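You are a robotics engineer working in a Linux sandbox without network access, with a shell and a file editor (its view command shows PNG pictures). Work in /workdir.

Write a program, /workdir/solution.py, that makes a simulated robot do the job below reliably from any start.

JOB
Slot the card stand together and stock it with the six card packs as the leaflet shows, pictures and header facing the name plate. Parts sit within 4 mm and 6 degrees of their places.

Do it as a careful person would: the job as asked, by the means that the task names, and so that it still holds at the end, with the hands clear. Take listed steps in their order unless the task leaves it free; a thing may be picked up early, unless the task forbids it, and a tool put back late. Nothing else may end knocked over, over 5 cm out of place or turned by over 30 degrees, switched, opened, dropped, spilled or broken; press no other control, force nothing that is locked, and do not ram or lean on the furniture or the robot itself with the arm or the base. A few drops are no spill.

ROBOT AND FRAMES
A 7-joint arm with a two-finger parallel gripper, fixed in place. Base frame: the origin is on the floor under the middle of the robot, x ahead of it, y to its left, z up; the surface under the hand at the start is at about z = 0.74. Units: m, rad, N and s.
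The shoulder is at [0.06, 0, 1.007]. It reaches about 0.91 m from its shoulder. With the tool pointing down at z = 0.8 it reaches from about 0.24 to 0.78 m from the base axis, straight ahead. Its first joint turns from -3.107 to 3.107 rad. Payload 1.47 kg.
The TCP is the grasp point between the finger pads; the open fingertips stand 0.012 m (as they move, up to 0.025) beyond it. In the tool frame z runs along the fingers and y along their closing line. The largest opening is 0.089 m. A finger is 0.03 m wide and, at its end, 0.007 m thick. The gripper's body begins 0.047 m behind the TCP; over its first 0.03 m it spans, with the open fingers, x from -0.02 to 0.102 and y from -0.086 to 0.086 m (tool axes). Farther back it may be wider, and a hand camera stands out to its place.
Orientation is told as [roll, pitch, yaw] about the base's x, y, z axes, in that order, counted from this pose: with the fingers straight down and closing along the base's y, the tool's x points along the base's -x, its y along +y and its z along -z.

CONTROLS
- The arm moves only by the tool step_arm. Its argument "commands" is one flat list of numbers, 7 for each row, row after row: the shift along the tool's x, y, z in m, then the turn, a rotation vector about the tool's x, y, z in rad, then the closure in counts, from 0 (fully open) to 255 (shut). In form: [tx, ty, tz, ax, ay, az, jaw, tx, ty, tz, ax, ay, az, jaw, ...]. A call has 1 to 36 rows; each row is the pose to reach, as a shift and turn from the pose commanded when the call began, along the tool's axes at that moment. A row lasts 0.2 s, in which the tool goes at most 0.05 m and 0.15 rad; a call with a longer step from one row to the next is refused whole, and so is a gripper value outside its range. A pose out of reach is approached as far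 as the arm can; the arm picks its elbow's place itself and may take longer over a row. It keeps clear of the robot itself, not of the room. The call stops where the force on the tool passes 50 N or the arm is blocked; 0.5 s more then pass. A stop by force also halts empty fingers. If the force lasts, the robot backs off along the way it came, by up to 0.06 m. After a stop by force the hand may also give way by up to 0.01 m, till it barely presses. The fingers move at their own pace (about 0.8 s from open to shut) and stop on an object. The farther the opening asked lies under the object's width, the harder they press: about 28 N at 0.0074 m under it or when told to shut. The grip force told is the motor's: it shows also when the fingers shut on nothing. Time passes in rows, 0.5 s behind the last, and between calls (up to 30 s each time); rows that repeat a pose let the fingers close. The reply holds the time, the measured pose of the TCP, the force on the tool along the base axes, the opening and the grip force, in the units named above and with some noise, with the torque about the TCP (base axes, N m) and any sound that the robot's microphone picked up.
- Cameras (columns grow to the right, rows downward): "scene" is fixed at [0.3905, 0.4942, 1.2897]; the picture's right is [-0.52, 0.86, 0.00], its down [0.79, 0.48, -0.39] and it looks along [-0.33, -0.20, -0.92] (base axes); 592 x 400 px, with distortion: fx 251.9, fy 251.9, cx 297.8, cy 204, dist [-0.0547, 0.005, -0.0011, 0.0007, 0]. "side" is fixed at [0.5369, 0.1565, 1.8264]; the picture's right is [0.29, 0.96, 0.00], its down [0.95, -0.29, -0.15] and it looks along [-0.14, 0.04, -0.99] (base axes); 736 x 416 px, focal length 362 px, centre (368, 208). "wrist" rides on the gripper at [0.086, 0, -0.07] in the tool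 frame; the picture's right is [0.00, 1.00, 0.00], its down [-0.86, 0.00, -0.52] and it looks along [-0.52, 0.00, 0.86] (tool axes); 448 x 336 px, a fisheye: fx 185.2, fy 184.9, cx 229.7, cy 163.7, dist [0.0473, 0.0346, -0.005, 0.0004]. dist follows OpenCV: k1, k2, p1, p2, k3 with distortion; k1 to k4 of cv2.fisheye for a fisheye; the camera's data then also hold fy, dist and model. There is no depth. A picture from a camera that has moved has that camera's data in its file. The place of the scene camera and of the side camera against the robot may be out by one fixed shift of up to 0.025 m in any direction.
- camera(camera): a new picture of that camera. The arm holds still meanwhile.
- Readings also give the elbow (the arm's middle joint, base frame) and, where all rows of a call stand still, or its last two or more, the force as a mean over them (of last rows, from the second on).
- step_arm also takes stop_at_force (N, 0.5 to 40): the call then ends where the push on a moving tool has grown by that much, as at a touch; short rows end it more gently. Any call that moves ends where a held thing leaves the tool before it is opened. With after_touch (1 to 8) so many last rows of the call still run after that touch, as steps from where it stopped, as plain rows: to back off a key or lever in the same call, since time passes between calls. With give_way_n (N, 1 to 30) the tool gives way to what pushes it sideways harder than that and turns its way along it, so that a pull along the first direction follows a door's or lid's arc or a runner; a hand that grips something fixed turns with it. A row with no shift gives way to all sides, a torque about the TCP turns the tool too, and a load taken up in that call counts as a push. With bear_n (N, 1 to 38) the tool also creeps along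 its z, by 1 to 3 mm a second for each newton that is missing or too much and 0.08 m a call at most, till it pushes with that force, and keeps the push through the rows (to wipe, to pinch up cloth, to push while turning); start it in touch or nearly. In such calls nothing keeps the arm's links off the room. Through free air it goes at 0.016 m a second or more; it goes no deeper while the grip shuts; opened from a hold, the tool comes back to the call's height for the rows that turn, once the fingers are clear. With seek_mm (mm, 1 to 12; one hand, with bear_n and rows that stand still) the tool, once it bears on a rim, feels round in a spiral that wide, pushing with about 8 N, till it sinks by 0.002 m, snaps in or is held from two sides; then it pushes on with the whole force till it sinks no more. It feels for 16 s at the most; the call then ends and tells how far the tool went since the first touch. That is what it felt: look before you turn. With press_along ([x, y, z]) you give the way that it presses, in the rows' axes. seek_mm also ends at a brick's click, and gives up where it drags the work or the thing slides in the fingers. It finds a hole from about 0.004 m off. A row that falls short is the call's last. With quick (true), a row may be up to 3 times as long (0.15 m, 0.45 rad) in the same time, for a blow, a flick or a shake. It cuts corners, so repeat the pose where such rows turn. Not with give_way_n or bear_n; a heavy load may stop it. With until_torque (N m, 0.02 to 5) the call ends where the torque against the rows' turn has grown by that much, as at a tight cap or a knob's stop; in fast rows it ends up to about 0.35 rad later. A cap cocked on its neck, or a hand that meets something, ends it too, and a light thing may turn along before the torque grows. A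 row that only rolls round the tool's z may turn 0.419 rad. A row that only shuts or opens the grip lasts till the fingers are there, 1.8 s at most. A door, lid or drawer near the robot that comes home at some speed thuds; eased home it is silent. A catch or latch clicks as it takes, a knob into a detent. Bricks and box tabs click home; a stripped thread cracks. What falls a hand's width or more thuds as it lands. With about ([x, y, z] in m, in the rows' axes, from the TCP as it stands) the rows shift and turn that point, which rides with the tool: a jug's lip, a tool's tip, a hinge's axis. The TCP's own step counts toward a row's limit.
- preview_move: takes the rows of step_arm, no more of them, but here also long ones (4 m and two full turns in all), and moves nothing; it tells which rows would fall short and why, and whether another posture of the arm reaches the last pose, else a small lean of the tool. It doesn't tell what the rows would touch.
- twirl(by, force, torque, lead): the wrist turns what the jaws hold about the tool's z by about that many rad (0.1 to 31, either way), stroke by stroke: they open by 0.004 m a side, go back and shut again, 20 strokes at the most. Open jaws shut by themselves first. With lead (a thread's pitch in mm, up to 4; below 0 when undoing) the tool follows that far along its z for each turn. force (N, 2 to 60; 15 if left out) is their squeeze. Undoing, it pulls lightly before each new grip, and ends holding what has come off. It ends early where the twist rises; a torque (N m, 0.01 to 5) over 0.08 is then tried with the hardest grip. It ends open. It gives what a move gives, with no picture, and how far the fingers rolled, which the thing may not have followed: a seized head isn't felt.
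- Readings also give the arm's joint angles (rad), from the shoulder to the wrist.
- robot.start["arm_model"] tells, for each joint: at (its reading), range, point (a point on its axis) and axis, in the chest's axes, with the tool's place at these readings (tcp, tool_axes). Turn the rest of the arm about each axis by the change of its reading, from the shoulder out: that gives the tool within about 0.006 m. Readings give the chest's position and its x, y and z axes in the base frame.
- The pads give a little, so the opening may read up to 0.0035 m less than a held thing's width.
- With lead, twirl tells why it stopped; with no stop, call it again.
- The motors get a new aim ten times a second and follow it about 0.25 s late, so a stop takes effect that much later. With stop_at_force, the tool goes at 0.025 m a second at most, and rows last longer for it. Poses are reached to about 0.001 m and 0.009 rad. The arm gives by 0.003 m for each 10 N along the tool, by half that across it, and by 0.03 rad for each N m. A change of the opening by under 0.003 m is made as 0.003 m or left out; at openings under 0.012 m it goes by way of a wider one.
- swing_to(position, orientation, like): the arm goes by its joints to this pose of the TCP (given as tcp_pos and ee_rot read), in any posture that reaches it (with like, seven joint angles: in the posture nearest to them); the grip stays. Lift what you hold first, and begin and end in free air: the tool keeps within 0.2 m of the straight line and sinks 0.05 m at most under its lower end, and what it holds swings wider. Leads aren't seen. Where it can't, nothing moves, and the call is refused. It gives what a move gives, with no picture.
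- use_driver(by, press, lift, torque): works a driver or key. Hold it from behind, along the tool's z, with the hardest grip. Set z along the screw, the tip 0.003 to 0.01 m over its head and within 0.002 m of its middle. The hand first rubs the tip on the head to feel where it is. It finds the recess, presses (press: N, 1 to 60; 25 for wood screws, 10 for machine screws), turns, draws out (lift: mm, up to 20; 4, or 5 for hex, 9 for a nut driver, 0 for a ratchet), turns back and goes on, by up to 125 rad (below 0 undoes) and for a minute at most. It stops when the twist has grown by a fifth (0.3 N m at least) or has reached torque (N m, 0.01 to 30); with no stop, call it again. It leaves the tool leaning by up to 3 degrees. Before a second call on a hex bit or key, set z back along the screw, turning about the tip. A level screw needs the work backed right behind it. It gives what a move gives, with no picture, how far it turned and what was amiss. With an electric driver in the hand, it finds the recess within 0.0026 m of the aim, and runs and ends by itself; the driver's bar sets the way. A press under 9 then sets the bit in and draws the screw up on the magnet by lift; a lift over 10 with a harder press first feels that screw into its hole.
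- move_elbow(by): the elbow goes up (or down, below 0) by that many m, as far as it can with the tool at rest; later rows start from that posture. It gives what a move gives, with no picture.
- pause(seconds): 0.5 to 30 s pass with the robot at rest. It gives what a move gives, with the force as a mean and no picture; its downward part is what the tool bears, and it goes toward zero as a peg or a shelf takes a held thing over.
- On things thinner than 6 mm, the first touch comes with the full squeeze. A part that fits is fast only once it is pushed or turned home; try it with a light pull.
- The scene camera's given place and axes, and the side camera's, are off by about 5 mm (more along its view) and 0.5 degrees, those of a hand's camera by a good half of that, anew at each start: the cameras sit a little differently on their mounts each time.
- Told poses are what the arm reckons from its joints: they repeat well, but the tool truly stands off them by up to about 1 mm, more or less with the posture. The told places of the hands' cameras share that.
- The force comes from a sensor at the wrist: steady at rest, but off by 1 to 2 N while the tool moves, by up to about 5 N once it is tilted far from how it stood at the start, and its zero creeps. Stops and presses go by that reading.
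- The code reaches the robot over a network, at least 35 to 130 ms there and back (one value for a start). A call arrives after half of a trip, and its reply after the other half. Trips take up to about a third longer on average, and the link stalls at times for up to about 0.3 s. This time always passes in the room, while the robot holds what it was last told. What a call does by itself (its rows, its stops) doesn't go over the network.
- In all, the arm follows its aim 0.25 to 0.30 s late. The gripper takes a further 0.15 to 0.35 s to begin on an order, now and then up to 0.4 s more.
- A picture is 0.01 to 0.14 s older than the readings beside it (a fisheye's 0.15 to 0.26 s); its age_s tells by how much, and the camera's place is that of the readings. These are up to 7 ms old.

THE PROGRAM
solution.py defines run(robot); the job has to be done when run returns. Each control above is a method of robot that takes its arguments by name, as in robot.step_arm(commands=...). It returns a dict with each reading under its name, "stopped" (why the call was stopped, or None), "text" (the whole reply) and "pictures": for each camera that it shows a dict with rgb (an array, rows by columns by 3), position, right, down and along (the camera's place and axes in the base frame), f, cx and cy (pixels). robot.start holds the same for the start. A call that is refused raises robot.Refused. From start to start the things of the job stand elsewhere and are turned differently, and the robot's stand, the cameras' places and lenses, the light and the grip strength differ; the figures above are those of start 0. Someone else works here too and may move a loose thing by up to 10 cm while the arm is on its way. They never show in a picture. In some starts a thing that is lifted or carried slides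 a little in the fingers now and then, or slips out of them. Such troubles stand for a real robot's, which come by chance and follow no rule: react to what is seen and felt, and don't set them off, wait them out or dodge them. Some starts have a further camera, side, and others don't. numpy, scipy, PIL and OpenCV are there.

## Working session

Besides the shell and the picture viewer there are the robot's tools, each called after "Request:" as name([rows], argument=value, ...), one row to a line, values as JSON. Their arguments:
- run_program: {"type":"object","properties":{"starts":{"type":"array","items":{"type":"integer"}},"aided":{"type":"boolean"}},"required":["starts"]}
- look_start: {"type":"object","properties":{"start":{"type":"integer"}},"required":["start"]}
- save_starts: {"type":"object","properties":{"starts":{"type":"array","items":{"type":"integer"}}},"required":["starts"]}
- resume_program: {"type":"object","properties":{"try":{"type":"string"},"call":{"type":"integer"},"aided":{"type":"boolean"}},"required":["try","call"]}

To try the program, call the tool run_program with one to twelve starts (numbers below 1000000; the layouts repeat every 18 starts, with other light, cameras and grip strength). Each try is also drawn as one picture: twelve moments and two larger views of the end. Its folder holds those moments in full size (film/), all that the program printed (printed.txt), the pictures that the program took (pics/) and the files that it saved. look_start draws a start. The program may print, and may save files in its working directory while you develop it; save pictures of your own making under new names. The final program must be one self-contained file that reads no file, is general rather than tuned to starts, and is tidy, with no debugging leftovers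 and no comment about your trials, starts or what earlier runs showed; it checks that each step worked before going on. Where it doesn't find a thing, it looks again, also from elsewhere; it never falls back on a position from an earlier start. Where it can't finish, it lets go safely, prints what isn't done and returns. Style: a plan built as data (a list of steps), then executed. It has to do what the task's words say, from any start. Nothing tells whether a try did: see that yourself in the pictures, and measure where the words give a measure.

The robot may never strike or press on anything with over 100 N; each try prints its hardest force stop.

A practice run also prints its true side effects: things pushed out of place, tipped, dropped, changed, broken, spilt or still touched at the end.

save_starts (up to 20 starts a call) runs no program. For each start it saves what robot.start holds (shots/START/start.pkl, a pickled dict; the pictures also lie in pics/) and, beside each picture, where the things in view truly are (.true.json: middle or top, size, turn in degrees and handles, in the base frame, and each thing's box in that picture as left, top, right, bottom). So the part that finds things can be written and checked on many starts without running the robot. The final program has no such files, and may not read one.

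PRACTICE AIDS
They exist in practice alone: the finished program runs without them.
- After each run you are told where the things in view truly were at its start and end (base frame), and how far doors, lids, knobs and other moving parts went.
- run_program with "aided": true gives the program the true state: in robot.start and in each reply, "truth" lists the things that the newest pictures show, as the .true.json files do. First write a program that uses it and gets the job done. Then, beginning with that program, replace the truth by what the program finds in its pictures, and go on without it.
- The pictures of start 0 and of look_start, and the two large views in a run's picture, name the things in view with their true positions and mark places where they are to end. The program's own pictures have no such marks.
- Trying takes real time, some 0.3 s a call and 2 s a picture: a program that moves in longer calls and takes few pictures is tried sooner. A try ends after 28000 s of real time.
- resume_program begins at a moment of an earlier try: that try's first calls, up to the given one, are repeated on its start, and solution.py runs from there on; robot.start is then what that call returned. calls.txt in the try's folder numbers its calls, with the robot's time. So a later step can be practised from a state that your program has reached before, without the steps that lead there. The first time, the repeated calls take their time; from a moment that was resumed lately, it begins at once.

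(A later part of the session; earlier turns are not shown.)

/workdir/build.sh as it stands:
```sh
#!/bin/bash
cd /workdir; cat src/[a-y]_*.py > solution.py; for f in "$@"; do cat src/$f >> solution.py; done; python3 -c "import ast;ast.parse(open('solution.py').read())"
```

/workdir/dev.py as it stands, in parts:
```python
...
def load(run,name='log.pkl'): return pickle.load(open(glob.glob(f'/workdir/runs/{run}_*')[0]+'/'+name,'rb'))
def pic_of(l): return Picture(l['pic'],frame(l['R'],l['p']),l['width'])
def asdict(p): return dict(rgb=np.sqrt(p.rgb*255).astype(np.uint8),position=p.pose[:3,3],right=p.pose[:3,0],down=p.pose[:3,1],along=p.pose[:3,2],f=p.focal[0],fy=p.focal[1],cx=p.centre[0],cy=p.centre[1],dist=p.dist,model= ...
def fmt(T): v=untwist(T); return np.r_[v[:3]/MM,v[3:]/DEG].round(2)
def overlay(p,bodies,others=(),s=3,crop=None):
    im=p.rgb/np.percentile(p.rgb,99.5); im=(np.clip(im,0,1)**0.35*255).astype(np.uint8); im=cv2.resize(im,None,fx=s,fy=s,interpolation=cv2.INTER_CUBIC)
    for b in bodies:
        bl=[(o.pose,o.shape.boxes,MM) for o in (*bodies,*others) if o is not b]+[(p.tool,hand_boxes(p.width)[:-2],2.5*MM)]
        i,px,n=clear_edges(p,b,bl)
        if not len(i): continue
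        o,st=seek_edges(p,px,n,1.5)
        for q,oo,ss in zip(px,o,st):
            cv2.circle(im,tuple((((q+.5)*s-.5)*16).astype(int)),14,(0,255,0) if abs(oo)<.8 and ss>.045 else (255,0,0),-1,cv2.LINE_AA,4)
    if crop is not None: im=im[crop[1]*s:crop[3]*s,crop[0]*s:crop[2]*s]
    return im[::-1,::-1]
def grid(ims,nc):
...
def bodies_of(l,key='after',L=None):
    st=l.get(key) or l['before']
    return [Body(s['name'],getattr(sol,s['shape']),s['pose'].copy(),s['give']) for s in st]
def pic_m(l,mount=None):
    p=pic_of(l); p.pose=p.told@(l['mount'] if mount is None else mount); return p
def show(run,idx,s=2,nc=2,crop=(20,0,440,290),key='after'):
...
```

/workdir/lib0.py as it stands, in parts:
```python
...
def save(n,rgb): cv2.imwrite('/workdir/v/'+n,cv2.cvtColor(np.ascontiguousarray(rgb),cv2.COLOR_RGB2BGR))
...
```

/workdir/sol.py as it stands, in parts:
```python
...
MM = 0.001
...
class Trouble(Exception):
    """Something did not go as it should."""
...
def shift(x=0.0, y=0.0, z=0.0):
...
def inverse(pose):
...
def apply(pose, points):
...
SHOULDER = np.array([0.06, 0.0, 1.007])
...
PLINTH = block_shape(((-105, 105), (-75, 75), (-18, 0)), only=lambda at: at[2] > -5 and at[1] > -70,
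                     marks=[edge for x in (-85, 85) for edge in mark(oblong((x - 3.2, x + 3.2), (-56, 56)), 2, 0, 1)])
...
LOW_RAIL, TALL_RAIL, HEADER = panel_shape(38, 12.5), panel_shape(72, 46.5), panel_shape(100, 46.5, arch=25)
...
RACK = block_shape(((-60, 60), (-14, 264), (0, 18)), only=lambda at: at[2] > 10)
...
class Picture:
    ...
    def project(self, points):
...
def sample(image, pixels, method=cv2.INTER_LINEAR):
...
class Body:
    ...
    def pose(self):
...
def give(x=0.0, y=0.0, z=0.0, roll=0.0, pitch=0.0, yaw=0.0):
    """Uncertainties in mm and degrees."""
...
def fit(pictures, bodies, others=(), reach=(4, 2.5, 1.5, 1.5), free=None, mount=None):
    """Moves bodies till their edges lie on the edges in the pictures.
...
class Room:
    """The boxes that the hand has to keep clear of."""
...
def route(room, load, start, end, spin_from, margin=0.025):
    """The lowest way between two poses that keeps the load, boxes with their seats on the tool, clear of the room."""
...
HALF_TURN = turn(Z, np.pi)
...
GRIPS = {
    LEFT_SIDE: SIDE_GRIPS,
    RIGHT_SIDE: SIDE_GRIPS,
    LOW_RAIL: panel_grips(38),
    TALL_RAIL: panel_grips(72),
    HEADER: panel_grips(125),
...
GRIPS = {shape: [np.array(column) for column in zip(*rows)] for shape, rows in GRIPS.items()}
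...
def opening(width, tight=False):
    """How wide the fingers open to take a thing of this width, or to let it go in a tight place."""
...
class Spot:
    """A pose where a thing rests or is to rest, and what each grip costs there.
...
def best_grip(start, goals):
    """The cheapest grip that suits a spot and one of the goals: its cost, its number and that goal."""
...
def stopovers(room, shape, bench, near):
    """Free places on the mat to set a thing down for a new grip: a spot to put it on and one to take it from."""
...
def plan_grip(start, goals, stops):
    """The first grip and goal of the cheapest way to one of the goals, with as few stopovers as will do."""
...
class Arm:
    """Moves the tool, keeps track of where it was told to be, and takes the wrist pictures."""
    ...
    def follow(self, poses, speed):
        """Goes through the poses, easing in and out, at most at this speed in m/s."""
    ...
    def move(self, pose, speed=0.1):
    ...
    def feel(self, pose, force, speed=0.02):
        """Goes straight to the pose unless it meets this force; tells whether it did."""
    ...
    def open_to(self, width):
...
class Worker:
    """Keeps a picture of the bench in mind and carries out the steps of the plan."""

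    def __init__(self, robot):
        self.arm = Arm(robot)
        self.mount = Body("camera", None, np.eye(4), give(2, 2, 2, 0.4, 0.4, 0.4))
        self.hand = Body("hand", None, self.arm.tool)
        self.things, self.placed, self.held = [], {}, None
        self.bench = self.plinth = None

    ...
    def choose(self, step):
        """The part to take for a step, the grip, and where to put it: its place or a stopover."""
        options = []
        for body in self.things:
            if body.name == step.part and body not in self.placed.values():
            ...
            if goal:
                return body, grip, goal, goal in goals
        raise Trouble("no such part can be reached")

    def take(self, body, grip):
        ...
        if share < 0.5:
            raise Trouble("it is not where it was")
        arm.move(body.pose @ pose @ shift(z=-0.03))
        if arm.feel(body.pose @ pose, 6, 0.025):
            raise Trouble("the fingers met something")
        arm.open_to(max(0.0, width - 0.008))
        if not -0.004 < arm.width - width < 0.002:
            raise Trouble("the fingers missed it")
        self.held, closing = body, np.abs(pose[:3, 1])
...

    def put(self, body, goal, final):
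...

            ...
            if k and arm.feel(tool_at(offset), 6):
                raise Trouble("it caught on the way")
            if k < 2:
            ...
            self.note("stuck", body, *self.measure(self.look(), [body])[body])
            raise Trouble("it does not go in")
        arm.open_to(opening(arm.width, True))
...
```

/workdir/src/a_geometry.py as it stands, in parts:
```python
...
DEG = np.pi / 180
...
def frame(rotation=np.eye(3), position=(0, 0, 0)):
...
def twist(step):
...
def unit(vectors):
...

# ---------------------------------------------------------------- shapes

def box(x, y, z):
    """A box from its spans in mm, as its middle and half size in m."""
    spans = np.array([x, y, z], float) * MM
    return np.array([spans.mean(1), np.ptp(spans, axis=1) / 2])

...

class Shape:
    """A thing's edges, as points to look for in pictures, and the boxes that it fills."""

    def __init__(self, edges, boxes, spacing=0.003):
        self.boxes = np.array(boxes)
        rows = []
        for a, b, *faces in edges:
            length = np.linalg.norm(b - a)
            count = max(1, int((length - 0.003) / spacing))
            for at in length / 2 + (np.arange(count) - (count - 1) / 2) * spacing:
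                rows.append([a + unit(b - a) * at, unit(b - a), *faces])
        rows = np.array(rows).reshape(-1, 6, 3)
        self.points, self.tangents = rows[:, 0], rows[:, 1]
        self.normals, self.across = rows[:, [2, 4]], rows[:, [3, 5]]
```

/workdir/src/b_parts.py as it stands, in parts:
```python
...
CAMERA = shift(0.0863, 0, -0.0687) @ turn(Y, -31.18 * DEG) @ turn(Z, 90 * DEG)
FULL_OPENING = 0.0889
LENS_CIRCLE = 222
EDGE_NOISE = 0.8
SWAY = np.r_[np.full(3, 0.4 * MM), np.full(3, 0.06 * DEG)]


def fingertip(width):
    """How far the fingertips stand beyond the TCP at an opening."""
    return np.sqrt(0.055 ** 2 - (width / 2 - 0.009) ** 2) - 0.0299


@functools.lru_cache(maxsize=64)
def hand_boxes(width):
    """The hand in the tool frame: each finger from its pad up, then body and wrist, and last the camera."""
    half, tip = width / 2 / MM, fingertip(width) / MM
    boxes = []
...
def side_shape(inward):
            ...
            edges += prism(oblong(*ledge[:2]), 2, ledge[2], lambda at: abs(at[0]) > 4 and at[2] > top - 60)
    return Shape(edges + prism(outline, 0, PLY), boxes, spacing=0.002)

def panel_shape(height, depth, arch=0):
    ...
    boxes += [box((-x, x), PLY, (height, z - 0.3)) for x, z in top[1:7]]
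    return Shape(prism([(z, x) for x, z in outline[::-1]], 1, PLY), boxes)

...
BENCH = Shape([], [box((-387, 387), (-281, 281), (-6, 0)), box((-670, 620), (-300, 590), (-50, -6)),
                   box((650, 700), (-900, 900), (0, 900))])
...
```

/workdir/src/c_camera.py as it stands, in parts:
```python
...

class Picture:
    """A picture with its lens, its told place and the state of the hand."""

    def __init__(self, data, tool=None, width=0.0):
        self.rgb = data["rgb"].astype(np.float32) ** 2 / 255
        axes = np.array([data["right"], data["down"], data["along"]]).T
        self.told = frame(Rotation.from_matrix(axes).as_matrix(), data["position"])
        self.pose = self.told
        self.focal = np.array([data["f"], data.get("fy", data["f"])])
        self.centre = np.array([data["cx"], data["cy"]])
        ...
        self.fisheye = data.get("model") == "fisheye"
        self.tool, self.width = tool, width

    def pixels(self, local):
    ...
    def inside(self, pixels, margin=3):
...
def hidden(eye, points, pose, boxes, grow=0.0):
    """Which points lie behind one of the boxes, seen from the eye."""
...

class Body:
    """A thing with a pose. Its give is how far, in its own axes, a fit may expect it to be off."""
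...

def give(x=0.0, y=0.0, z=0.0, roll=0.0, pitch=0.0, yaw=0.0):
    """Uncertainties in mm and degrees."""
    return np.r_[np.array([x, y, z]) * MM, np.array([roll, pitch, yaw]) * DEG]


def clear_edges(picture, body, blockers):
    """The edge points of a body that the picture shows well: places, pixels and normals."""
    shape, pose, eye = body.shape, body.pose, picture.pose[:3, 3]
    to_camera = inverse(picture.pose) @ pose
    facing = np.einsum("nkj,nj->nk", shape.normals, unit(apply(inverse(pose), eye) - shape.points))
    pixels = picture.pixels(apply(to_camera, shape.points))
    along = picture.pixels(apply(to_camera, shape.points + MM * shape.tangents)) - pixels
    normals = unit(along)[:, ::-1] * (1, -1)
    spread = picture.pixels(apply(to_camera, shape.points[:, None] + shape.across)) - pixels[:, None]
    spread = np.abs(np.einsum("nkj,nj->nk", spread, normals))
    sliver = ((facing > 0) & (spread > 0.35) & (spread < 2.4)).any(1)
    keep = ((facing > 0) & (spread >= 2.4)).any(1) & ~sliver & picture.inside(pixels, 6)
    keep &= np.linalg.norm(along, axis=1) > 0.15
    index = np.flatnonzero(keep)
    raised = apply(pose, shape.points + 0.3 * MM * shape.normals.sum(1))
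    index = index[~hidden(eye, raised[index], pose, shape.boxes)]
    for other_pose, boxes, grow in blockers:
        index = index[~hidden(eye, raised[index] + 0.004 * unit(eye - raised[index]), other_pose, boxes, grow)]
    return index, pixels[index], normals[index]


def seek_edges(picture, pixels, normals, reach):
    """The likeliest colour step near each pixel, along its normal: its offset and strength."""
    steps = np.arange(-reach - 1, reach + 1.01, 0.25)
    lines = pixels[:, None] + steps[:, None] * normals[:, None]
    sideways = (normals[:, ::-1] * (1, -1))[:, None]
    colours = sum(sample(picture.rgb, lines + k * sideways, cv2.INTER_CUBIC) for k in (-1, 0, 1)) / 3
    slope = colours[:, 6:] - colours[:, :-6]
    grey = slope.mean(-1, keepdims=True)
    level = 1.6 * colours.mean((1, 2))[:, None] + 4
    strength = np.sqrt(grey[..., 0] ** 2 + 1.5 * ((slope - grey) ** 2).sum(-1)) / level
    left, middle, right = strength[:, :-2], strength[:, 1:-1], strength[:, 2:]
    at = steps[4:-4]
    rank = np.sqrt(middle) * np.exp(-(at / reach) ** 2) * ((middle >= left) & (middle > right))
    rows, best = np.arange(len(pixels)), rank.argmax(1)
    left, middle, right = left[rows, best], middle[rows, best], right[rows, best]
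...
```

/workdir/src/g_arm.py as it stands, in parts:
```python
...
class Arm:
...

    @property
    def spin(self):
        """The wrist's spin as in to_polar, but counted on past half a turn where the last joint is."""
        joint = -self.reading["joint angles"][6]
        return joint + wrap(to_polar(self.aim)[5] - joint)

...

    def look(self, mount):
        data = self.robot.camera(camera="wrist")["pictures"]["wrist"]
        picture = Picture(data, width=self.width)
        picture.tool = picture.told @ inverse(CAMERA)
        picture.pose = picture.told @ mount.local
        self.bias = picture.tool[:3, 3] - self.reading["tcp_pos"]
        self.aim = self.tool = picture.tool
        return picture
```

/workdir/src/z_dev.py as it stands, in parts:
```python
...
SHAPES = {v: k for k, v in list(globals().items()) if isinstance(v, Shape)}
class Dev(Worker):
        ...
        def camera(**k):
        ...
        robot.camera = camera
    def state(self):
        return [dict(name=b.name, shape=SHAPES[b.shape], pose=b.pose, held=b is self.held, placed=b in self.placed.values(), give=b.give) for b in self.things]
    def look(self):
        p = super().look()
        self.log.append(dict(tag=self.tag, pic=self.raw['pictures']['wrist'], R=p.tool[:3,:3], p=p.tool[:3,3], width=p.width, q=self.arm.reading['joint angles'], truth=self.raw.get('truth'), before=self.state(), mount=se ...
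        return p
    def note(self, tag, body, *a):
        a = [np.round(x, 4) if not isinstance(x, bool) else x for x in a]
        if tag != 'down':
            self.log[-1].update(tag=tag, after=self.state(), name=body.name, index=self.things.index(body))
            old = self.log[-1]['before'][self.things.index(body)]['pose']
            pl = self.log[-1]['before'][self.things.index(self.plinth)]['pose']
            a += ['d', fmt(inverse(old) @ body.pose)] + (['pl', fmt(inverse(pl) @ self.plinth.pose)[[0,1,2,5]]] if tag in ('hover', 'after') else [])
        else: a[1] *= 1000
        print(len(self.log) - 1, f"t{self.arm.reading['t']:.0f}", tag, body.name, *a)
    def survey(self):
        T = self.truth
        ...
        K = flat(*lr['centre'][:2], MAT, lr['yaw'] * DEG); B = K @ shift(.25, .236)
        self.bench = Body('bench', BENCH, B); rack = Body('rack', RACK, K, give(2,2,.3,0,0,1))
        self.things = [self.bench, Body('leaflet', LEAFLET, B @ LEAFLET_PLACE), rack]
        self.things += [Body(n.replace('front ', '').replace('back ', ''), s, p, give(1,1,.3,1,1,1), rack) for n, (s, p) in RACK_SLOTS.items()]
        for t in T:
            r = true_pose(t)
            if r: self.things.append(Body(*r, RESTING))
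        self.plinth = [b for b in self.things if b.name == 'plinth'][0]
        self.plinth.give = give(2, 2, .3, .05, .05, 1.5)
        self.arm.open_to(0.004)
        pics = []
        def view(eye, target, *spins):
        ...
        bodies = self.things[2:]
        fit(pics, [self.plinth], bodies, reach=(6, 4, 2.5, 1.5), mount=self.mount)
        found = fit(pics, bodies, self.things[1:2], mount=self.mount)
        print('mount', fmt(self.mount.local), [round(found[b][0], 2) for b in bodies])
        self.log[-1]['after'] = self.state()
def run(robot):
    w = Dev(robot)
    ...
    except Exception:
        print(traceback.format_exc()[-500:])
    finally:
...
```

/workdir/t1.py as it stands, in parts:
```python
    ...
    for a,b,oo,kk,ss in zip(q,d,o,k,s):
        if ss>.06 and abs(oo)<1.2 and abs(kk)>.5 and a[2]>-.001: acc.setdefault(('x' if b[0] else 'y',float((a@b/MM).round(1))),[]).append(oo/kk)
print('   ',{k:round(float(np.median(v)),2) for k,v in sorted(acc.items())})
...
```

```bash
cd /workdir && python3 - <<'E'
from dev import *
L=load('010')
def rv(p,pose,ex,ey,xr,yr,s=14):
    xs=np.arange(xr[0],xr[1],1/s); ys=np.arange(yr[1],yr[0],-1/s)
    P=apply(pose,(xs[None,:,None]*ex+ys[:,None,None]*ey)*MM)
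    im=sample(p.rgb,p.project(P),cv2.INTER_CUBIC).clip(0); im=(np.clip(im/np.percentile(im,99),0,1)**.45*255).astype(np.uint8).copy()
    for x in np.arange(np.ceil(xr[0]/5)*5,xr[1],5):
        c=int((x-xr[0])*s); cv2.putText(im,'%d'%x,(c-8,im.shape[0]-3),0,.35,(0,255,0))
        for y in np.arange(np.ceil(yr[0]/5)*5,yr[1],5):
            r=int((yr[1]-y)*s); cv2.circle(im,(c,r),1,(0,255,0),-1); cv2.putText(im,'%d'%y,(0,r+4),0,.35,(0,255,0))
    return im
ims=[]
for i in (18,19):
    l=L[i]; B=bodies_of(l); p=pic_m(l)
    t=[b for b in B if b.shape is TALL_RAIL][0]; t.give=give(4,2,.3,1,.2,1)
    for k in range(2): print(fit([p],[t],B[2:3]+[b for b in B if b.shape is LOW_RAIL],reach=(8,5,3,2)).values())
    sgn=np.sign(apply(inverse(t.pose),p.pose[:3,3])[0])
    ims.append(rv(p,t.pose@shift(y=-.0025),X*sgn,Z,(70,105),(-5,80),10))
    t=[b for b in B if b.shape is LOW_RAIL][0]
    ims.append(rv(p,t.pose@shift(z=.038),Y,X*sgn,(-15,15),(20,105),10))
save('s.png',grid(ims,4))
E
```

```text
dict_values([(np.float64(1.0), 125)])
dict_values([(np.float64(1.0), 125)])
dict_values([(np.float64(0.9904761904761905), 104)])
dict_values([(np.float64(1.0), 103)])
```

View /workdir/v/s.png

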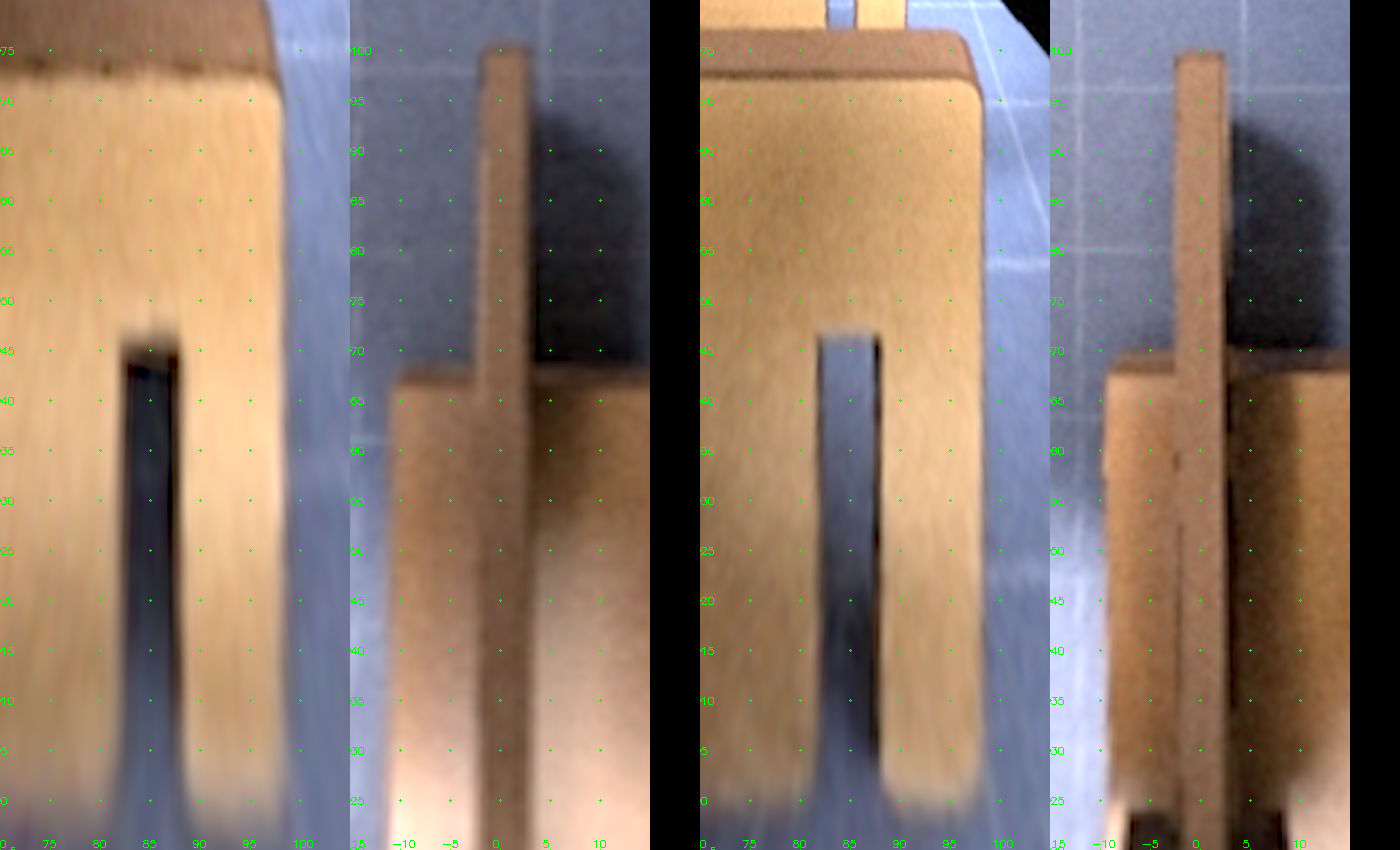

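```bash
cd /workdir
python3 - <<'E'
s=open('src/a_geometry.py').read()
i=s.index('class Shape')
s=s[:i]+'''class Shape:
    """A thing's edges, as points to look for in pictures, and the boxes that it fills."""

    def __init__(self, edges, boxes):
        self.boxes = np.array(boxes)
        rows, order = [], []
        for a, b, *faces in edges:
            half = max(0, int((np.linalg.norm(b - a) / 2 - 1.2 * MM) / EDGE_SPACING))
            order += range(-half, half + 1)
            rows += [[(a + b) / 2 + unit(b - a) * k * EDGE_SPACING, unit(b - a), *faces] for k in range(-half, half + 1)]
        rows = np.array(rows).reshape(-1, 6, 3)
        self.points, self.tangents, self.order = rows[:, 0], rows[:, 1], np.array(order, int)
        self.normals, self.across = rows[:, [2, 4]], rows[:, [3, 5]]


class Body:
    """A thing with a pose, which may ride on another."""

    def __init__(self, name, shape, pose, parent=None):
        self.name, self.shape, self.local, self.parent = name, shape, pose, parent

    @property
    def pose(self):
        return self.local if self.parent is None else self.parent.pose @ self.local

    def put(self, pose, parent=None):
        self.parent = parent
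        self.local = pose if parent is None else inverse(parent.pose) @ pose

    def chain(self):
        return [self] + (self.parent.chain() if self.parent else [])
'''
s=s.replace('''# ---------------------------------------------------------------- shapes

''','''# ---------------------------------------------------------------- shapes

EDGE_SPACING = 1.25 * MM


''')
open('src/a_geometry.py','w').write(s)
s=open('src/b_parts.py').read()
s=s.replace(', boxes, spacing=0.002)',', boxes)').replace('''LENS_CIRCLE = 222
EDGE_NOISE = 0.8
SWAY = np.r_[np.full(3, 0.4 * MM), np.full(3, 0.06 * DEG)]
''','')
open('src/b_parts.py','w').write(s)
s=open('src/c_camera.py').read()
i=s.index('class Body')
s=s[:i]
s=s.replace('''class Picture:
    """A picture with its lens, its told place and the state of the hand."""

    def __init__(self, data, tool=None, width=0.0):
        self.rgb = data["rgb"].astype(np.float32) ** 2 / 255
        axes = np.array([data["right"], data["down"], data["along"]]).T
        self.told = frame(Rotation.from_matrix(axes).as_matrix(), data["position"])
        self.pose = self.told
''','''LENS_CIRCLE = 222
EDGE_NOISE = 0.8
PROFILE_STEP = 0.25


class Picture:
    """A picture in linear light, with its lens, the hand that took it and the camera's mount on that hand."""

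    def __init__(self, data, mount, width):
        self.rgb = data["rgb"].astype(np.float32) ** 2 / 255
        axes = np.array([data["right"], data["down"], data["along"]]).T
        told = frame(Rotation.from_matrix(axes).as_matrix(), data["position"])
        self.hand, self.mount, self.width = Body("hand", None, told @ inverse(CAMERA)), mount, width
''').replace('''        self.tool, self.width = tool, width
''','''
    @property
    def pose(self):
        return self.hand.pose @ self.mount.local
''')
s+='''def give(x=0.0, y=0.0, z=0.0, roll=0.0, pitch=0.0, yaw=0.0):
    """How far a pose may be off, along and about its own axes, in mm and degrees."""
    return np.r_[np.array([x, y, z]) * MM, np.array([roll, pitch, yaw]) * DEG] + 1e-7


def clear_edges(picture, body, things):
    """The edge points of a body that the picture shows well: their places on the body, pixels and normals."""
    shape, pose, eye = body.shape, body.pose, picture.pose[:3, 3]
    to_camera = inverse(picture.pose) @ pose
    pixels = picture.pixels(apply(to_camera, shape.points))
    along = picture.pixels(apply(to_camera, shape.points + EDGE_SPACING * shape.tangents)) - pixels
    stride = np.ceil(2.2 / np.linalg.norm(along, axis=1).clip(1e-3)).astype(int)
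    index = np.flatnonzero(picture.inside(pixels, 6) & (stride < 12) & (shape.order % stride == 0))
    points, normals = shape.points[index], unit(along)[:, ::-1] * (1, -1)
    facing = np.einsum("nkj,nj->nk", shape.normals[index], apply(inverse(pose), eye) - points) > 0
    spread = picture.pixels(apply(to_camera, points[:, None] + shape.across[index])) - pixels[index, None]
    spread = np.abs(np.einsum("nkj,nj->nk", spread, normals[index])) * facing
    index = index[(spread >= 2.4).any(1) & ~((spread > 0.35) & (spread < 2.4)).any(1)]
    raised = apply(pose, shape.points + 0.3 * MM * shape.normals.sum(1))
    index = index[~hidden(eye, raised[index], pose, shape.boxes)]
    blockers = [(other.pose, other.shape.boxes, MM) for other in things if other is not body and other.shape is not BENCH]
    for other_pose, boxes, grow in [(picture.hand.pose, hand_boxes(picture.width)[:-2], 2 * MM), *blockers]:
        if len(index):
            index = index[~hidden(eye, raised[index] + 0.004 * unit(eye - raised[index]), other_pose, boxes, grow)]
    return shape.points[index], pixels[index], normals[index]


def edge_profiles(picture, pixels, normals, reach):
    """How strong a colour step there is at each offset from the pixels, along their normals."""
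    count = int(reach / PROFILE_STEP) + 3
    lines = pixels[:, None] + PROFILE_STEP * np.arange(-count, count + 1)[:, None] * normals[:, None]
    sideways = (normals[:, ::-1] * (1, -1))[:, None]
    colours = sum(sample(picture.rgb, lines + k * sideways, cv2.INTER_CUBIC) for k in (-1, 0, 1)) / 3
    slope = colours[:, 6:] - colours[:, :-6]
    grey = slope.mean(-1, keepdims=True)
    level = 1.6 * cv2.blur(colours.mean(-1), (21, 1))[:, 3:-3].clip(0) + 4
    return np.sqrt(grey[..., 0] ** 2 + 1.5 * ((slope - grey) ** 2).sum(-1)) / level


def nearest_edges(profiles):
    """The likeliest edge in each profile: its offset and its strength."""
    left, middle, right = profiles[:, :-2], profiles[:, 1:-1], profiles[:, 2:]
    at = PROFILE_STEP * (np.arange(middle.shape[1]) - middle.shape[1] // 2)
    rank = np.sqrt(middle) * np.exp(-(at / at[-1]) ** 2) * ((middle >= left) & (middle > right))
    rows, best = np.arange(len(profiles)), rank.argmax(1)
    left, middle, right = left[rows, best], middle[rows, best], right[rows, best]
    fine = 0.5 * (left - right) / np.minimum(left - 2 * middle + right, -1e-6)
    return at[best] + PROFILE_STEP * fine.clip(-0.8, 0.8), middle * (rank[rows, best] > 0)


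def edge_slopes(picture, body, points, normals, movers):
    """The pixels of edge points, and how far each goes along its normal with each shift and turn of each mover."""
    back = inverse(picture.pose)
    local = apply(back @ body.pose, points)
    pixels = picture.pixels(local)
    slope = ((picture.pixels(local[:, None] + 1e-5 * np.eye(3)) - pixels[:, None]) * normals[:, None]).sum(-1) / 1e-5
    rows = np.zeros((len(points), len(movers), 6))
    links = [(link, back @ link.pose, 1) for link in body.chain()]
    for link, pose, sign in [*links, (picture.hand, back @ picture.hand.pose, -1), (picture.mount, np.eye(4), -1)]:
        if link in movers:
            both = np.hstack([slope @ pose[:3, :3], np.cross(local - pose[:3, 3], slope) @ pose[:3, :3]])
            rows[:, movers.index(link)] += sign * both
    return pixels, rows


def search(profiles, offsets, slopes):
    """The move, in units of its give, that brings the most points onto edges; found by narrowing samples."""
    random = np.random.default_rng(0)
    spread = np.percentile(np.linalg.norm(slopes, axis=1), 80)
    tries, size = np.vstack([np.zeros(6), 1.2 * random.normal(size=(900, 6))]), 1.0
    while True:
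        blur = int(0.3 * size * spread / PROFILE_STEP)
        table = cv2.dilate(profiles / (profiles + 0.1), np.ones((1, 2 * blur + 1)))
        at = ((offsets + tries @ slopes.T) / PROFILE_STEP + table.shape[1] / 2).astype(int).clip(0, table.shape[1] - 1)
        best = tries[np.argsort(0.15 * (tries ** 2).sum(1) - table[np.arange(len(table)), at].sum(1))[:20]]
        if size * spread < 0.7:
            return best[0]
        size *= 0.4
        tries = np.vstack([best, np.repeat(best, 20, axis=0) + size * random.normal(size=(400, 6))])


def fit(pictures, bodies, things, free):
    """Moves what is free, each within its give, till the bodies' edges lie on the edges in the pictures.

    Gives, for each body, the share and the number of its visible edge points that were found.
    """
    movers, sigma = list(free), np.array(list(free.values()))
    total = np.zeros_like(sigma)

    def visible():
        sights = [(picture, body, *clear_edges(picture, body, things)) for picture in pictures for body in bodies]
        return [sight for sight in sights if len(sight[2])]

    def advance(step):
        total[:] += step
        for mover, part in zip(movers, step * sigma):
            mover.local = mover.local @ twist(part)

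    sights = visible()
    if sights and movers:
        slopes = np.vstack([edge_slopes(p, body, points, normals, movers)[1] for p, body, points, _, normals in sights]) * sigma
        spread = np.linalg.norm(slopes, axis=2)
        reach = min(3 * np.percentile(np.linalg.norm(spread, axis=1), 99) + 2, 40)
        profiles = np.vstack([edge_profiles(p, pixels, normals, reach) for p, _, _, pixels, normals in sights])
        step = np.zeros_like(sigma)
        for k in np.flatnonzero(spread.max(0) > 1):
            mine = spread[:, k] > 1e-3
            step[k] = search(profiles[mine], np.einsum("nmj,mj->n", slopes[mine], step), slopes[mine, k])
        advance(step)
    for reach in (3, 2, 1.75)[:3 if movers else 1]:
        matches, found = [], {body: np.zeros(2) for body in bodies}
        for picture, body, points, pixels, normals in visible():
            offset, strength = nearest_edges(edge_profiles(picture, pixels, normals, reach))
            weight = np.clip((strength - 0.035) / 0.1, 0, 1)
            found[body] += ((weight > 0.1) & (np.abs(offset) < 1)).sum(), len(points)
            matches.append((picture, body, points, pixels + offset[:, None] * normals, normals, weight))
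        for scale in np.geomspace(reach / 2, reach / 4.5, 3 if movers else 0):
            matrix, vector = np.eye(total.size), -total.ravel()
            for picture, body, points, target, normals, weight in matches:
                pixels, rows = edge_slopes(picture, body, points, normals, movers)
                rows, miss = (rows * sigma).reshape(len(points), -1), ((target - pixels) * normals).sum(1)
                trust = weight / (1 + (miss / scale) ** 2) ** 2 / EDGE_NOISE ** 2
                matrix += rows.T @ (rows * trust[:, None])
                vector += rows.T @ (trust * miss)
            advance(np.linalg.solve(matrix, vector).reshape(total.shape))
    return {body: (hits / max(count, 1), int(hits)) for body, (hits, count) in found.items()}
'''
open('src/c_camera.py','w').write(s)

s=open('src/g_arm.py').read()
i=s.index('    def look(self, mount):')
s=s[:i]+'''    def look(self, mount):
        return Picture(self.robot.camera(camera="wrist")["pictures"]["wrist"], mount, self.width)

    def correct(self, tool):
        """Takes note of where a picture shows the tool to be."""
        self.bias = tool[:3, 3] - self.reading["tcp_pos"]
        self.aim = self.tool = tool
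'''
open('src/g_arm.py','w').write(s)

s=open('dev.py').read()
s=s.replace("def pic_of(l): return Picture(l['pic'],frame(l['R'],l['p']),l['width'])","def pic_of(l,mount=None): return Picture(l['pic'],mount or Body('m',None,CAMERA),l['width'])")
s=s.replace("""        bl=[(o.pose,o.shape.boxes,MM) for o in (*bodies,*others) if o is not b]+[(p.tool,hand_boxes(p.width)[:-2],2.5*MM)]
        i,px,n=clear_edges(p,b,bl)""","        i,px,n=clear_edges(p,b,[*bodies,*others])").replace("o,st=seek_edges(p,px,n,1.5)","o,st=nearest_edges(edge_profiles(p,px,n,1.75))").replace("abs(oo)<.8","abs(oo)<1")
s=s.replace(",s['pose'].copy(),s['give']) for",",s['pose'].copy()) for")
s=s.replace("""    p=pic_of(l); p.pose=p.told@(l['mount'] if mount is None else mount); return p""","""    p=pic_of(l,mount or Body('m',None,l['mount'] if l['mount'][0,3]>.05 else CAMERA@l['mount']))
    if 'hand' in l and fitted: p.hand.local=l['hand']
    return p""").replace("def pic_m(l,mount=None):","def pic_m(l,mount=None,fitted=True):")
open('dev.py','w').write(s)
E
cat > t5.py <<'E'
from dev import *
import time
L=load('010')
for i in range(10,22):
    l=L[i]; B=bodies_of(l,'before'); p=pic_m(l); told=p.hand.pose
    b=B[l['index']]; old=b.pose
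    free={p.hand:give(1.2,1.2,1.2,.12,.12,.12)}
    if l['before'][l['index']]['held']:
        c=np.abs((inverse(old)@told)[:3,1]).round(); b.put(old,p.hand); free[b]=give(*(2-1.5*c),*(.4+.6*c))
    else: free[b]=give(2,2,.3,1,1,1)
    loc=b.local
    t0=time.time(); f=fit([p],B[2:],B,free)
    print(i,l['tag'],b.name,f'{time.time()-t0:.2f}s','hand',fmt(inverse(told)@p.hand.pose),'body',fmt(inverse(loc)@b.local),np.round(f[b],2),[round(float(v[0]),1) for v in f.values() if v[1]>5])
E
python3 t5.py
```

```text
10 pick left side 0.16s hand [ 1.03 -0.54 -0.13 -0.07  0.03 -0.11] body [ 0.67  1.08  0.03 -0.25 -0.22  0.28] [  0.91 135.  ] [1.0, 1.0, 1.0, 0.9, 0.9, 1.0, 1.0, 1.0]
11 held left side 0.15s hand [ 0.59 -0.46  0.19  0.    0.03  0.02] body [ 0.04 -0.06  0.09  0.24 -0.15  0.09] [ 0.88 91.  ] [1.0, 1.0, 1.0, 1.0, 0.9, 1.0, 1.0, 1.0]
12 hover left side 0.11s hand [-0.16 -0.1   0.42 -0.04 -0.07 -0.04] body [-0.01  0.09  0.15  0.14 -0.24 -0.14] [ 0.91 93.  ] [1.0, 1.0, 1.0, 0.9, 1.0, 1.0, 1.0, 1.0, 1.0]
13 after left side 0.12s hand [-0.28 -0.09  0.01 -0.06 -0.   -0.04] body [ 0.24  0.92  0.04 -0.14 -0.21 -0.05] [  0.96 143.  ] [1.0, 0.9, 1.0, 1.0, 1.0, 1.0, 1.0, 1.0, 1.0, 1.0]
14 pick right side 0.14s hand [ 1.15 -0.08 -0.09 -0.11 -0.08 -0.02] body [ 0.19  0.37  0.01 -0.25  0.01  0.46] [  0.93 145.  ] [1.0, 0.5, 0.9, 1.0, 0.9, 0.9, 0.9, 1.0]
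15 held right side 0.12s hand [ 1.41  0.24  0.44 -0.08 -0.13  0.02] body [ 0.39  0.1   1.21 -0.01 -0.05  0.43] [ 0.92 89.  ] [0.7, 1.0, 1.0, 0.9, 1.0, 1.0]
16 hover right side 0.13s hand [-1.15 -1.2   0.67  0.02 -0.05 -0.05] body [-0.32  0.41  0.44  0.15 -0.14 -0.13] [ 0.91 88.  ] [1.0, 1.0, 1.0, 0.9, 0.9, 0.9, 1.0, 1.0, 1.0, 0.9, 0.8, 1.0, 0.9]
17 after right side 0.15s hand [-0.06 -0.57 -1.15  0.09 -0.12 -0.07] body [ 0.76  1.19  0.03 -0.57 -0.3   0.15] [  0.84 130.  ] [0.9, 1.0, 0.9, 1.0, 0.9, 0.8, 0.9, 1.0, 1.0, 0.8, 1.0, 0.8, 1.0, 1.0]
18 pick low rail 0.10s hand [-2.23  0.5   0.26  0.03  0.08 -0.04] body [ 0.47  0.24 -0.02  0.14  0.18 -0.33] [  0.82 112.  ] [1.0, 0.8, 1.0, 1.0, 1.0]
19 held low rail 0.09s hand [-2.37  0.73  0.94  0.03  0.09 -0.14] body [ 1.9  -0.61 -2.05  0.27  1.05 -0.04] [  0.97 113.  ] [1.0, 1.0, 1.0, 1.0, 1.0]
20 hover low rail 0.17s hand [-0.9   0.99  1.28 -0.13 -0.02 -0.12] body [ 1.21  0.04 -3.2  -0.01  0.96 -0.12] [  0.92 104.  ] [1.0, 0.9, 0.9, 1.0, 0.8, 0.8, 1.0, 0.9, 0.9, 0.8, 1.0, 0.8, 1.0]
21 stuck low rail 0.17s hand [-0.19  1.08  0.49  0.03 -0.05 -0.06] body [ 1.2   0.35 -3.08 -0.14  1.01 -0.07] [  0.97 110.  ] [1.0, 1.0, 1.0, 1.0, 1.0, 0.5, 1.0, 0.9, 1.0, 1.0, 0.9, 0.9, 1.0]
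```

```bash
cd /workdir && cat > src/i_worker.py <<'E'


# ---------------------------------------------------------------- the worker

SWAY = give(1.2, 1.2, 0.8, 0.1, 0.1, 0.1)
RESTING = give(1.5, 1.5, 0.3, 0.3, 0.3, 1.5)
SEATED = give(0.7, 0.7, 0.4, 0.7, 0.7, 0.5)
STANDING = give(0.4, 0.4, 0, 0, 0, 0.2)


class Worker:
    """Keeps a picture of the bench in mind and carries out the steps of the plan."""

    def __init__(self, robot):
        self.arm = Arm(robot)
        self.mount = Body("camera", None, CAMERA)
        self.things, self.placed, self.held = [], {}, None
        self.bench = self.plinth = None

    def room(self, without=None):
        return Room([body for body in self.things if body is not without])

    def look(self):
        picture = self.arm.look(self.mount)
        if self.held:
            self.held.parent = picture.hand
        return picture

    def measure(self, free):
        """Takes a picture, places the hand by all that it shows, and fits what is free."""
        picture = self.look()
        found = fit([picture], self.things[2:], self.things, {picture.hand: SWAY, **free})
        self.arm.correct(picture.hand.pose)
        return found

    def go(self, pose, speed=0.14):
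        load = [(np.eye(4), hand_boxes(round(self.arm.width, 3)))]
        if self.held:
            load.append((self.held.local, self.held.shape.boxes))
        self.arm.follow(route(self.room(self.held), load, self.arm.aim, pose, self.arm.spin), speed)

    # ------------------------------------------------------------ one step

    def goals(self, step, body):
        stand = self.plinth.pose
        way = [stand[:3, :3] @ offset * MM for offset in step.way]
        aim = stand @ shift(*np.add(step.place, step.aim) * MM)
        return [Spot(self.room(body), body.shape, aim @ flip, way) for flip in (np.eye(4), HALF_TURN)[:1 + step.reversible]]

    def choose(self, step):
        """The part to take for a step, the grip, and where to put it: its place or a stopover."""
        options = []
        for body in self.things:
            if body.name == step.part and body not in self.placed.values():
                start, goals = Spot(self.room(body), body.shape, body.pose, taking=True), self.goals(step, body)
                distance = np.linalg.norm(body.pose[:3, 3] - SHOULDER)
                options.append((min(best_grip(start, goals)[0], 20) + distance, body, start, goals))
        for _, body, start, goals in sorted(options, key=lambda option: option[0]):
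            _, grip, goal = plan_grip(start, goals, lambda: stopovers(start.room, body.shape, self.bench.pose, self.plinth.pose))
            if goal:
                return body, grip, goal, goal in goals
        raise Trouble("no such part can be reached")

    def take(self, body, grip):
        arm, (pose, width, _) = self.arm, (column[grip] for column in GRIPS[body.shape])
        arm.open_to(opening(width))
        self.go(body.pose @ pose @ shift(z=-0.045))
        found = self.measure({body: SEATED if body.parent else RESTING})
        self.note("pick", body, found)
        if found[body][0] < 0.6:
            raise Trouble("it is not where it was")
        arm.move(body.pose @ pose @ shift(z=-0.03))
        if arm.feel(body.pose @ pose, 6, 0.025):
            raise Trouble("the fingers met something")
        self.note("down", body, False, 0, fmt(inverse(arm.aim) @ arm.tool))
        arm.open_to(max(0.0, width - 0.008))
        if not -0.004 < arm.width - width < 0.002:
            raise Trouble("the fingers missed it")
        self.held, closing = body, np.abs(pose[:3, 1])
        body.local = inverse(pose)
        self.slack = give(*(0.8 - 0.3 * closing), 0.4, 0.4, 0.4)
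        self.note("held", body, self.measure({body: self.slack}))
        arm.move(shift(z=0.018) @ arm.aim, 0.04)

    def put(self, body, goal, final):
        arm, anchor = self.arm, self.plinth if final else self.bench
        seat = inverse(anchor.pose) @ goal.pose

        def tool_at(offset):
            return shift(*offset) @ anchor.pose @ seat @ inverse(body.local)

        self.go(tool_at(goal.way[0]), 0.1)
        for k, offset in enumerate(goal.way):
            if k and arm.feel(tool_at(offset), 6):
                raise Trouble("it caught on the way")
            if k < 2:
                self.note("hover", body, self.measure({self.plinth: STANDING, body: self.slack}))
                arm.move(tool_at(offset), 0.03)
        end = tool_at((0, 0, 0))
        e0 = fmt(inverse(arm.aim) @ arm.tool)
        touched = arm.feel(shift(z=-0.003) @ end, 5, 0.02)
        left = arm.tool[2, 3] - end[2, 3]
        self.note("down", body, touched, left, e0, fmt(inverse(end) @ arm.tool))
        if left > 0.003:
            self.note("stuck", body, self.measure({body: self.slack}))
            raise Trouble("it does not go in")
        arm.open_to(opening(arm.width, True))
        self.held = None
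        body.put(anchor.pose @ seat, self.plinth if final else None)
        arm.move(arm.aim @ shift(z=-0.045), 0.05)
        self.note("after", body, self.measure({self.plinth: STANDING, body: SEATED if final else RESTING}))

    def carry_out(self, number, step):
        for _ in range(4):
            body, grip, goal, final = self.choose(step)
            self.take(body, grip)
            self.put(body, goal, final)
            if final:
                self.placed[number] = body
                return
E
python3 - <<'E'
s=open('/workdir/src/z_dev.py').read()
i=s.index('    def state(self):'); j=s.index('    def survey(self):')
s=s[:i]+'''    def state(self):
        return [dict(name=b.name, shape=SHAPES[b.shape], pose=b.pose, held=b is self.held, placed=b in self.placed.values()) for b in self.things]
    def look(self):
        p = super().look(); self.pic = p; self.told = p.hand.pose; self.locals = {b: b.local for b in self.things}
        self.log.append(dict(tag=self.tag, pic=self.raw['pictures']['wrist'], width=p.width, q=self.arm.reading['joint angles'], elbow=self.arm.reading['elbow'], truth=self.raw.get('truth'), before=self.state(), mount=self.mount.local))
        return p
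    def note(self, tag, body, *a):
        f = lambda v: ' '.join(f'{x:.1f}' for x in v)
        if tag != 'down':
            found = a[0]
            self.log[-1].update(tag=tag, after=self.state(), name=body.name, index=self.things.index(body), hand=self.pic.hand.pose)
            out = f"{found[body][0]:.2f}/{found[body][1]} d[{f(fmt(inverse(self.locals[body]) @ body.local))}] hand[{f(fmt(inverse(self.told) @ self.pic.hand.pose)[:3])}]"
            out += ' ' + ','.join(f'{b.name}:{v[0]:.1f}' for b, v in found.items() if b is not body and v[0] < .7 and v[1] > 8 * v[0] and v[1])
        else: out = f"{a[0]} {a[1] * 1000:.1f} " + ' '.join(f'[{f(v)}]' for v in a[2:])
        print(len(self.log) - 1, f"t{self.arm.reading['t']:.0f}", tag, body.name, out)
'''+s[j:]
s=s.replace("Body('rack', RACK, K, give(2,2,.3,0,0,1))","Body('rack', RACK, K)").replace("s, p, give(1,1,.3,1,1,1), rack)","s, p, rack)").replace("Body(*r, RESTING)","Body(*r)").replace("        self.plinth.give = give(2, 2, .3, .05, .05, 1.5)\n","")
i=s.index("        fit(pics, [self.plinth]"); j=s.index("        self.log[-1]['after']")
s=s[:i]+'''        free = {self.mount: give(2, 2, 2, .4, .4, .4), **{p.hand: SWAY * .6 for p in pics}}
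        free.update({b: SEATED if b.parent else give(2, 2, .1, 0, 0, 1.5) if b.shape in (RACK, PLINTH) else RESTING for b in bodies})
        found = fit(pics, bodies, self.things, free)
        print('mount', fmt(inverse(CAMERA) @ self.mount.local), np.array([found[b][0] for b in bodies]))
        for l, p in zip(self.log, pics): l.update(hand=p.hand.pose, mount=self.mount.local, after=self.state())
'''+s[s.index("def run(robot)"):]
s=s.replace("traceback.format_exc()[-500:]","traceback.format_exc()[-260:]")
open('/workdir/src/z_dev.py','w').write(s)
E
./build.sh z_dev.py
```

```text
(no output)
```

Request:
run_program(starts=[5], aided=true)

```text
start 5: the program ran to its end; ended at 58 s after 30 calls; force stops 0; side effects: none; picture: runs/011_start5/film.png
truly, at the start (base frame, m): stand plinth middle [0.395, 0.319, 0.755], turned -155.0 degrees; stepped side middle [0.259, 0.5, 0.824], turned -135.0 degrees; stepped side middle [0.303, 0.543, 0.824], turned -135.0 degrees; low rail middle [0.163, 0.403, 0.771], turned -45.0 degrees; tall rail middle [0.194, 0.435, 0.788], turned -45.0 degrees; tall rail middle [0.226, 0.467, 0.788], turned -45.0 degrees; header panel middle [0.339, 0.58, 0.814], turned -45.0 degrees; divided shelf middle [0.63, 0.2, 0.772], turned 146.0 degrees; strawberry card pack middle [0.52, 0.138, 0.784], turned -42.0 degrees; strawberry card pack middle [0.615, -0.035, 0.784], turned 113.0 degrees; divided shelf middle [0.704, 0.237, 0.772], turned -45.0 degrees; sunflower card pack middle [0.789, 0.26, 0.784], turned -92.0 degrees; sunflower card pack middle [0.474, 0.092, 0.784], turned -49.0 degrees; divided shelf middle [0.523, 0.41, 0.772], turned -45.0 degrees; rose card pack middle [0.566, 0.184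, 0.784], turned -42.0 degrees; rose card pack middle [0.73, 0.078, 0.784], turned -153.0 degrees
truly, at the end (base frame, m): stand plinth middle [0.395, 0.319, 0.755], turned -155.0 degrees; stepped side middle [0.236, 0.466, 0.819], turned -135.0 degrees; stepped side middle [0.303, 0.543, 0.824], turned -135.0 degrees; low rail middle [0.163, 0.403, 0.771], turned -45.0 degrees; tall rail middle [0.194, 0.435, 0.788], turned -45.0 degrees; tall rail middle [0.227, 0.467, 0.788], turned -45.0 degrees; header panel middle [0.339, 0.58, 0.814], turned -45.0 degrees; divided shelf middle [0.63, 0.2, 0.772], turned 146.0 degrees; strawberry card pack middle [0.52, 0.138, 0.784], turned -42.0 degrees; strawberry card pack middle [0.615, -0.035, 0.784], turned 113.0 degrees; divided shelf middle [0.704, 0.237, 0.772], turned -45.0 degrees; sunflower card pack middle [0.789, 0.26, 0.784], turned -92.0 degrees; sunflower card pack middle [0.474, 0.092, 0.784], turned -49.0 degrees; divided shelf middle [0.523, 0.41, 0.772], turned -45.0 degrees; rose card pack middle [0.566, 0.184, 0.784], turned -42.0 degrees; rose card pack middle [0.73, 0.078, 0.784], turned -153.0 degrees
mount [-1.9  2.1 -2.  -0.2  0.2  0.1] [0.97 0.96 0.94 0.96 0.96 0.95 0.98 1.   0.98 0.97 0.96 0.97 0.99 0.98 0.99 0.98 0.98]
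10 t49 pick left side 0.98/151 d[0.4 0.3 0.1 -0.4 -0.1 0.1] hand[0.2 0.8 0.4] 
10 t53 down left side False 0.0 [0.0 -0.2 0.4 0.1 0.1 -0.4]
11 t55 held left side 0.99/97 d[-0.2 0.1 -0.0 0.0 0.0 0.0] hand[0.8 0.2 -0.0] 
^^^^^^^^^^^^^^^^^^^^^^^^^^^^^^^^^^^^^^
  File "solution.py", line 752, in follow
    raise Trouble(f"the move stopped: {stopped}")
<run_path>.Trouble: the move stopped: stopped in row 6: the held thing left the tool; the commanded pose is now the measured one
```

```bash
cd /workdir && ls runs/011_start5 runs/011_start5/film; tail -n 6 runs/011_start5/calls.txt | cut -c1-1500; grep -n . runs/010_start5/calls.txt | sed -n 28,33p | cut -c1-700
```

```text
runs/011_start5:
calls.txt
film
film.png
log.pkl
pics
printed.txt
solution.py

runs/011_start5/film:
00_0s.png
01_7s.png
02_14s.png
03_14s.png
04_20s.png
05_27s.png
06_35s.png
07_43s.png
08_49s.png
09_49s.png
10_55s.png
11_58s.png
25 50.8 s step_arm
26 52.8 s step_arm
27 54.9 s step_arm
28 55.0 s camera
29 56.4 s step_arm
30 58.1 s step_arm
28:28 55.0 s camera
29:29 56.3 s step_arm
30:30 63.2 s step_arm
31:31 63.3 s camera
32:32 64.2 s step_arm
33:33 66.3 s step_arm
```

View /workdir/runs/011_start5/film.png

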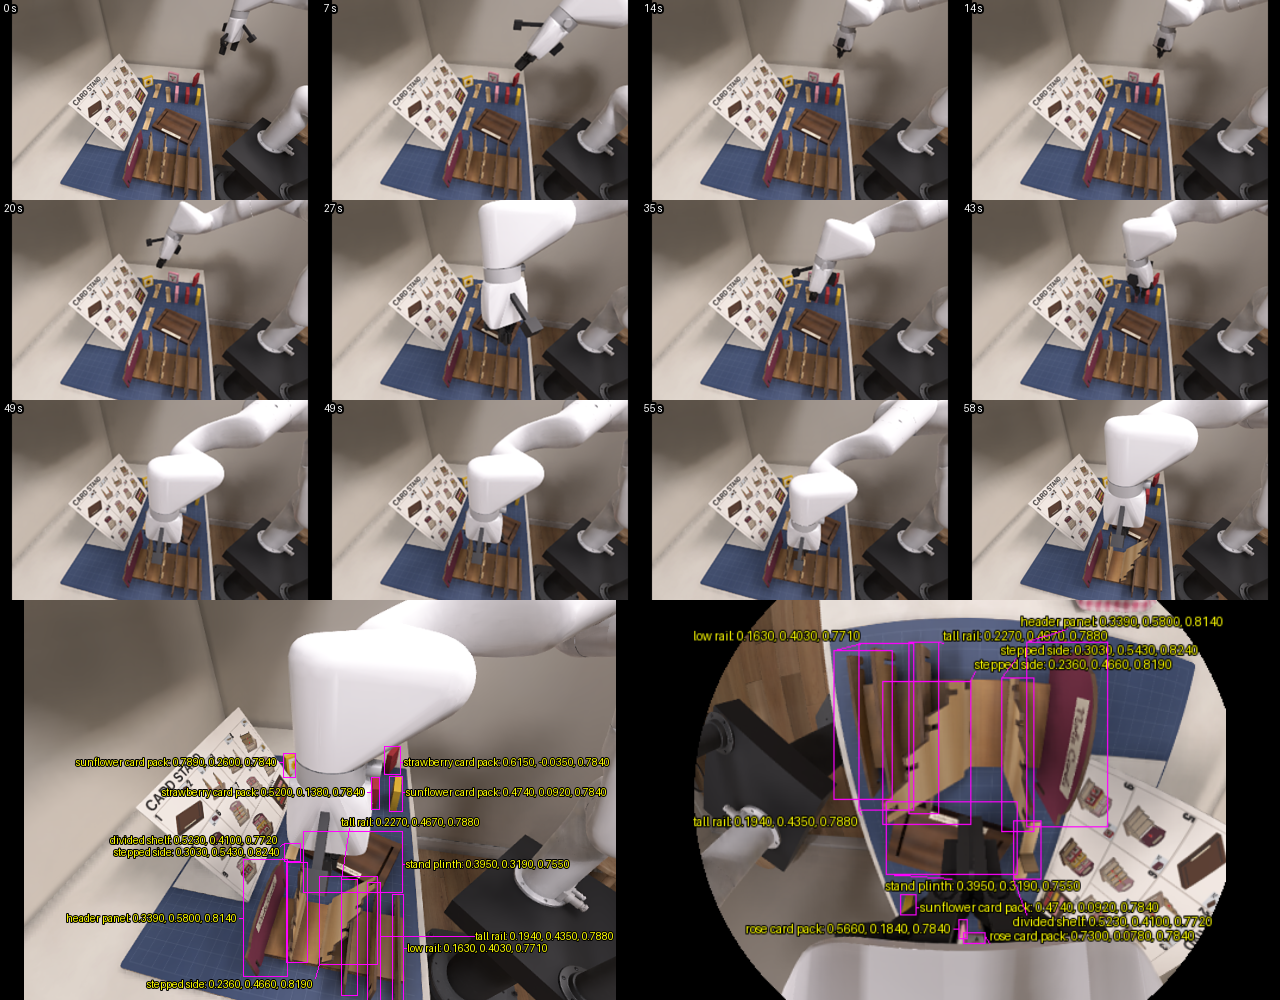

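```bash
cd /workdir && cat > solution.py <<'E'
def run(robot):
    print(robot.start['text'][:600])
    r = robot.step_arm(commands=[0,0,0,0,0,0,255]); print(r['text'])
    for k in range(14):
        r = robot.step_arm(commands=[0,0,-0.008,0,0,0,255])
        print(r['t'], r['tcp_pos'][2], r['width'], r['grip_force'], r['ft_force'], r['wrist_torque'], r['stopped'])
        if r['stopped']: print(r['text']); break
E
```

```text
(no output)
```

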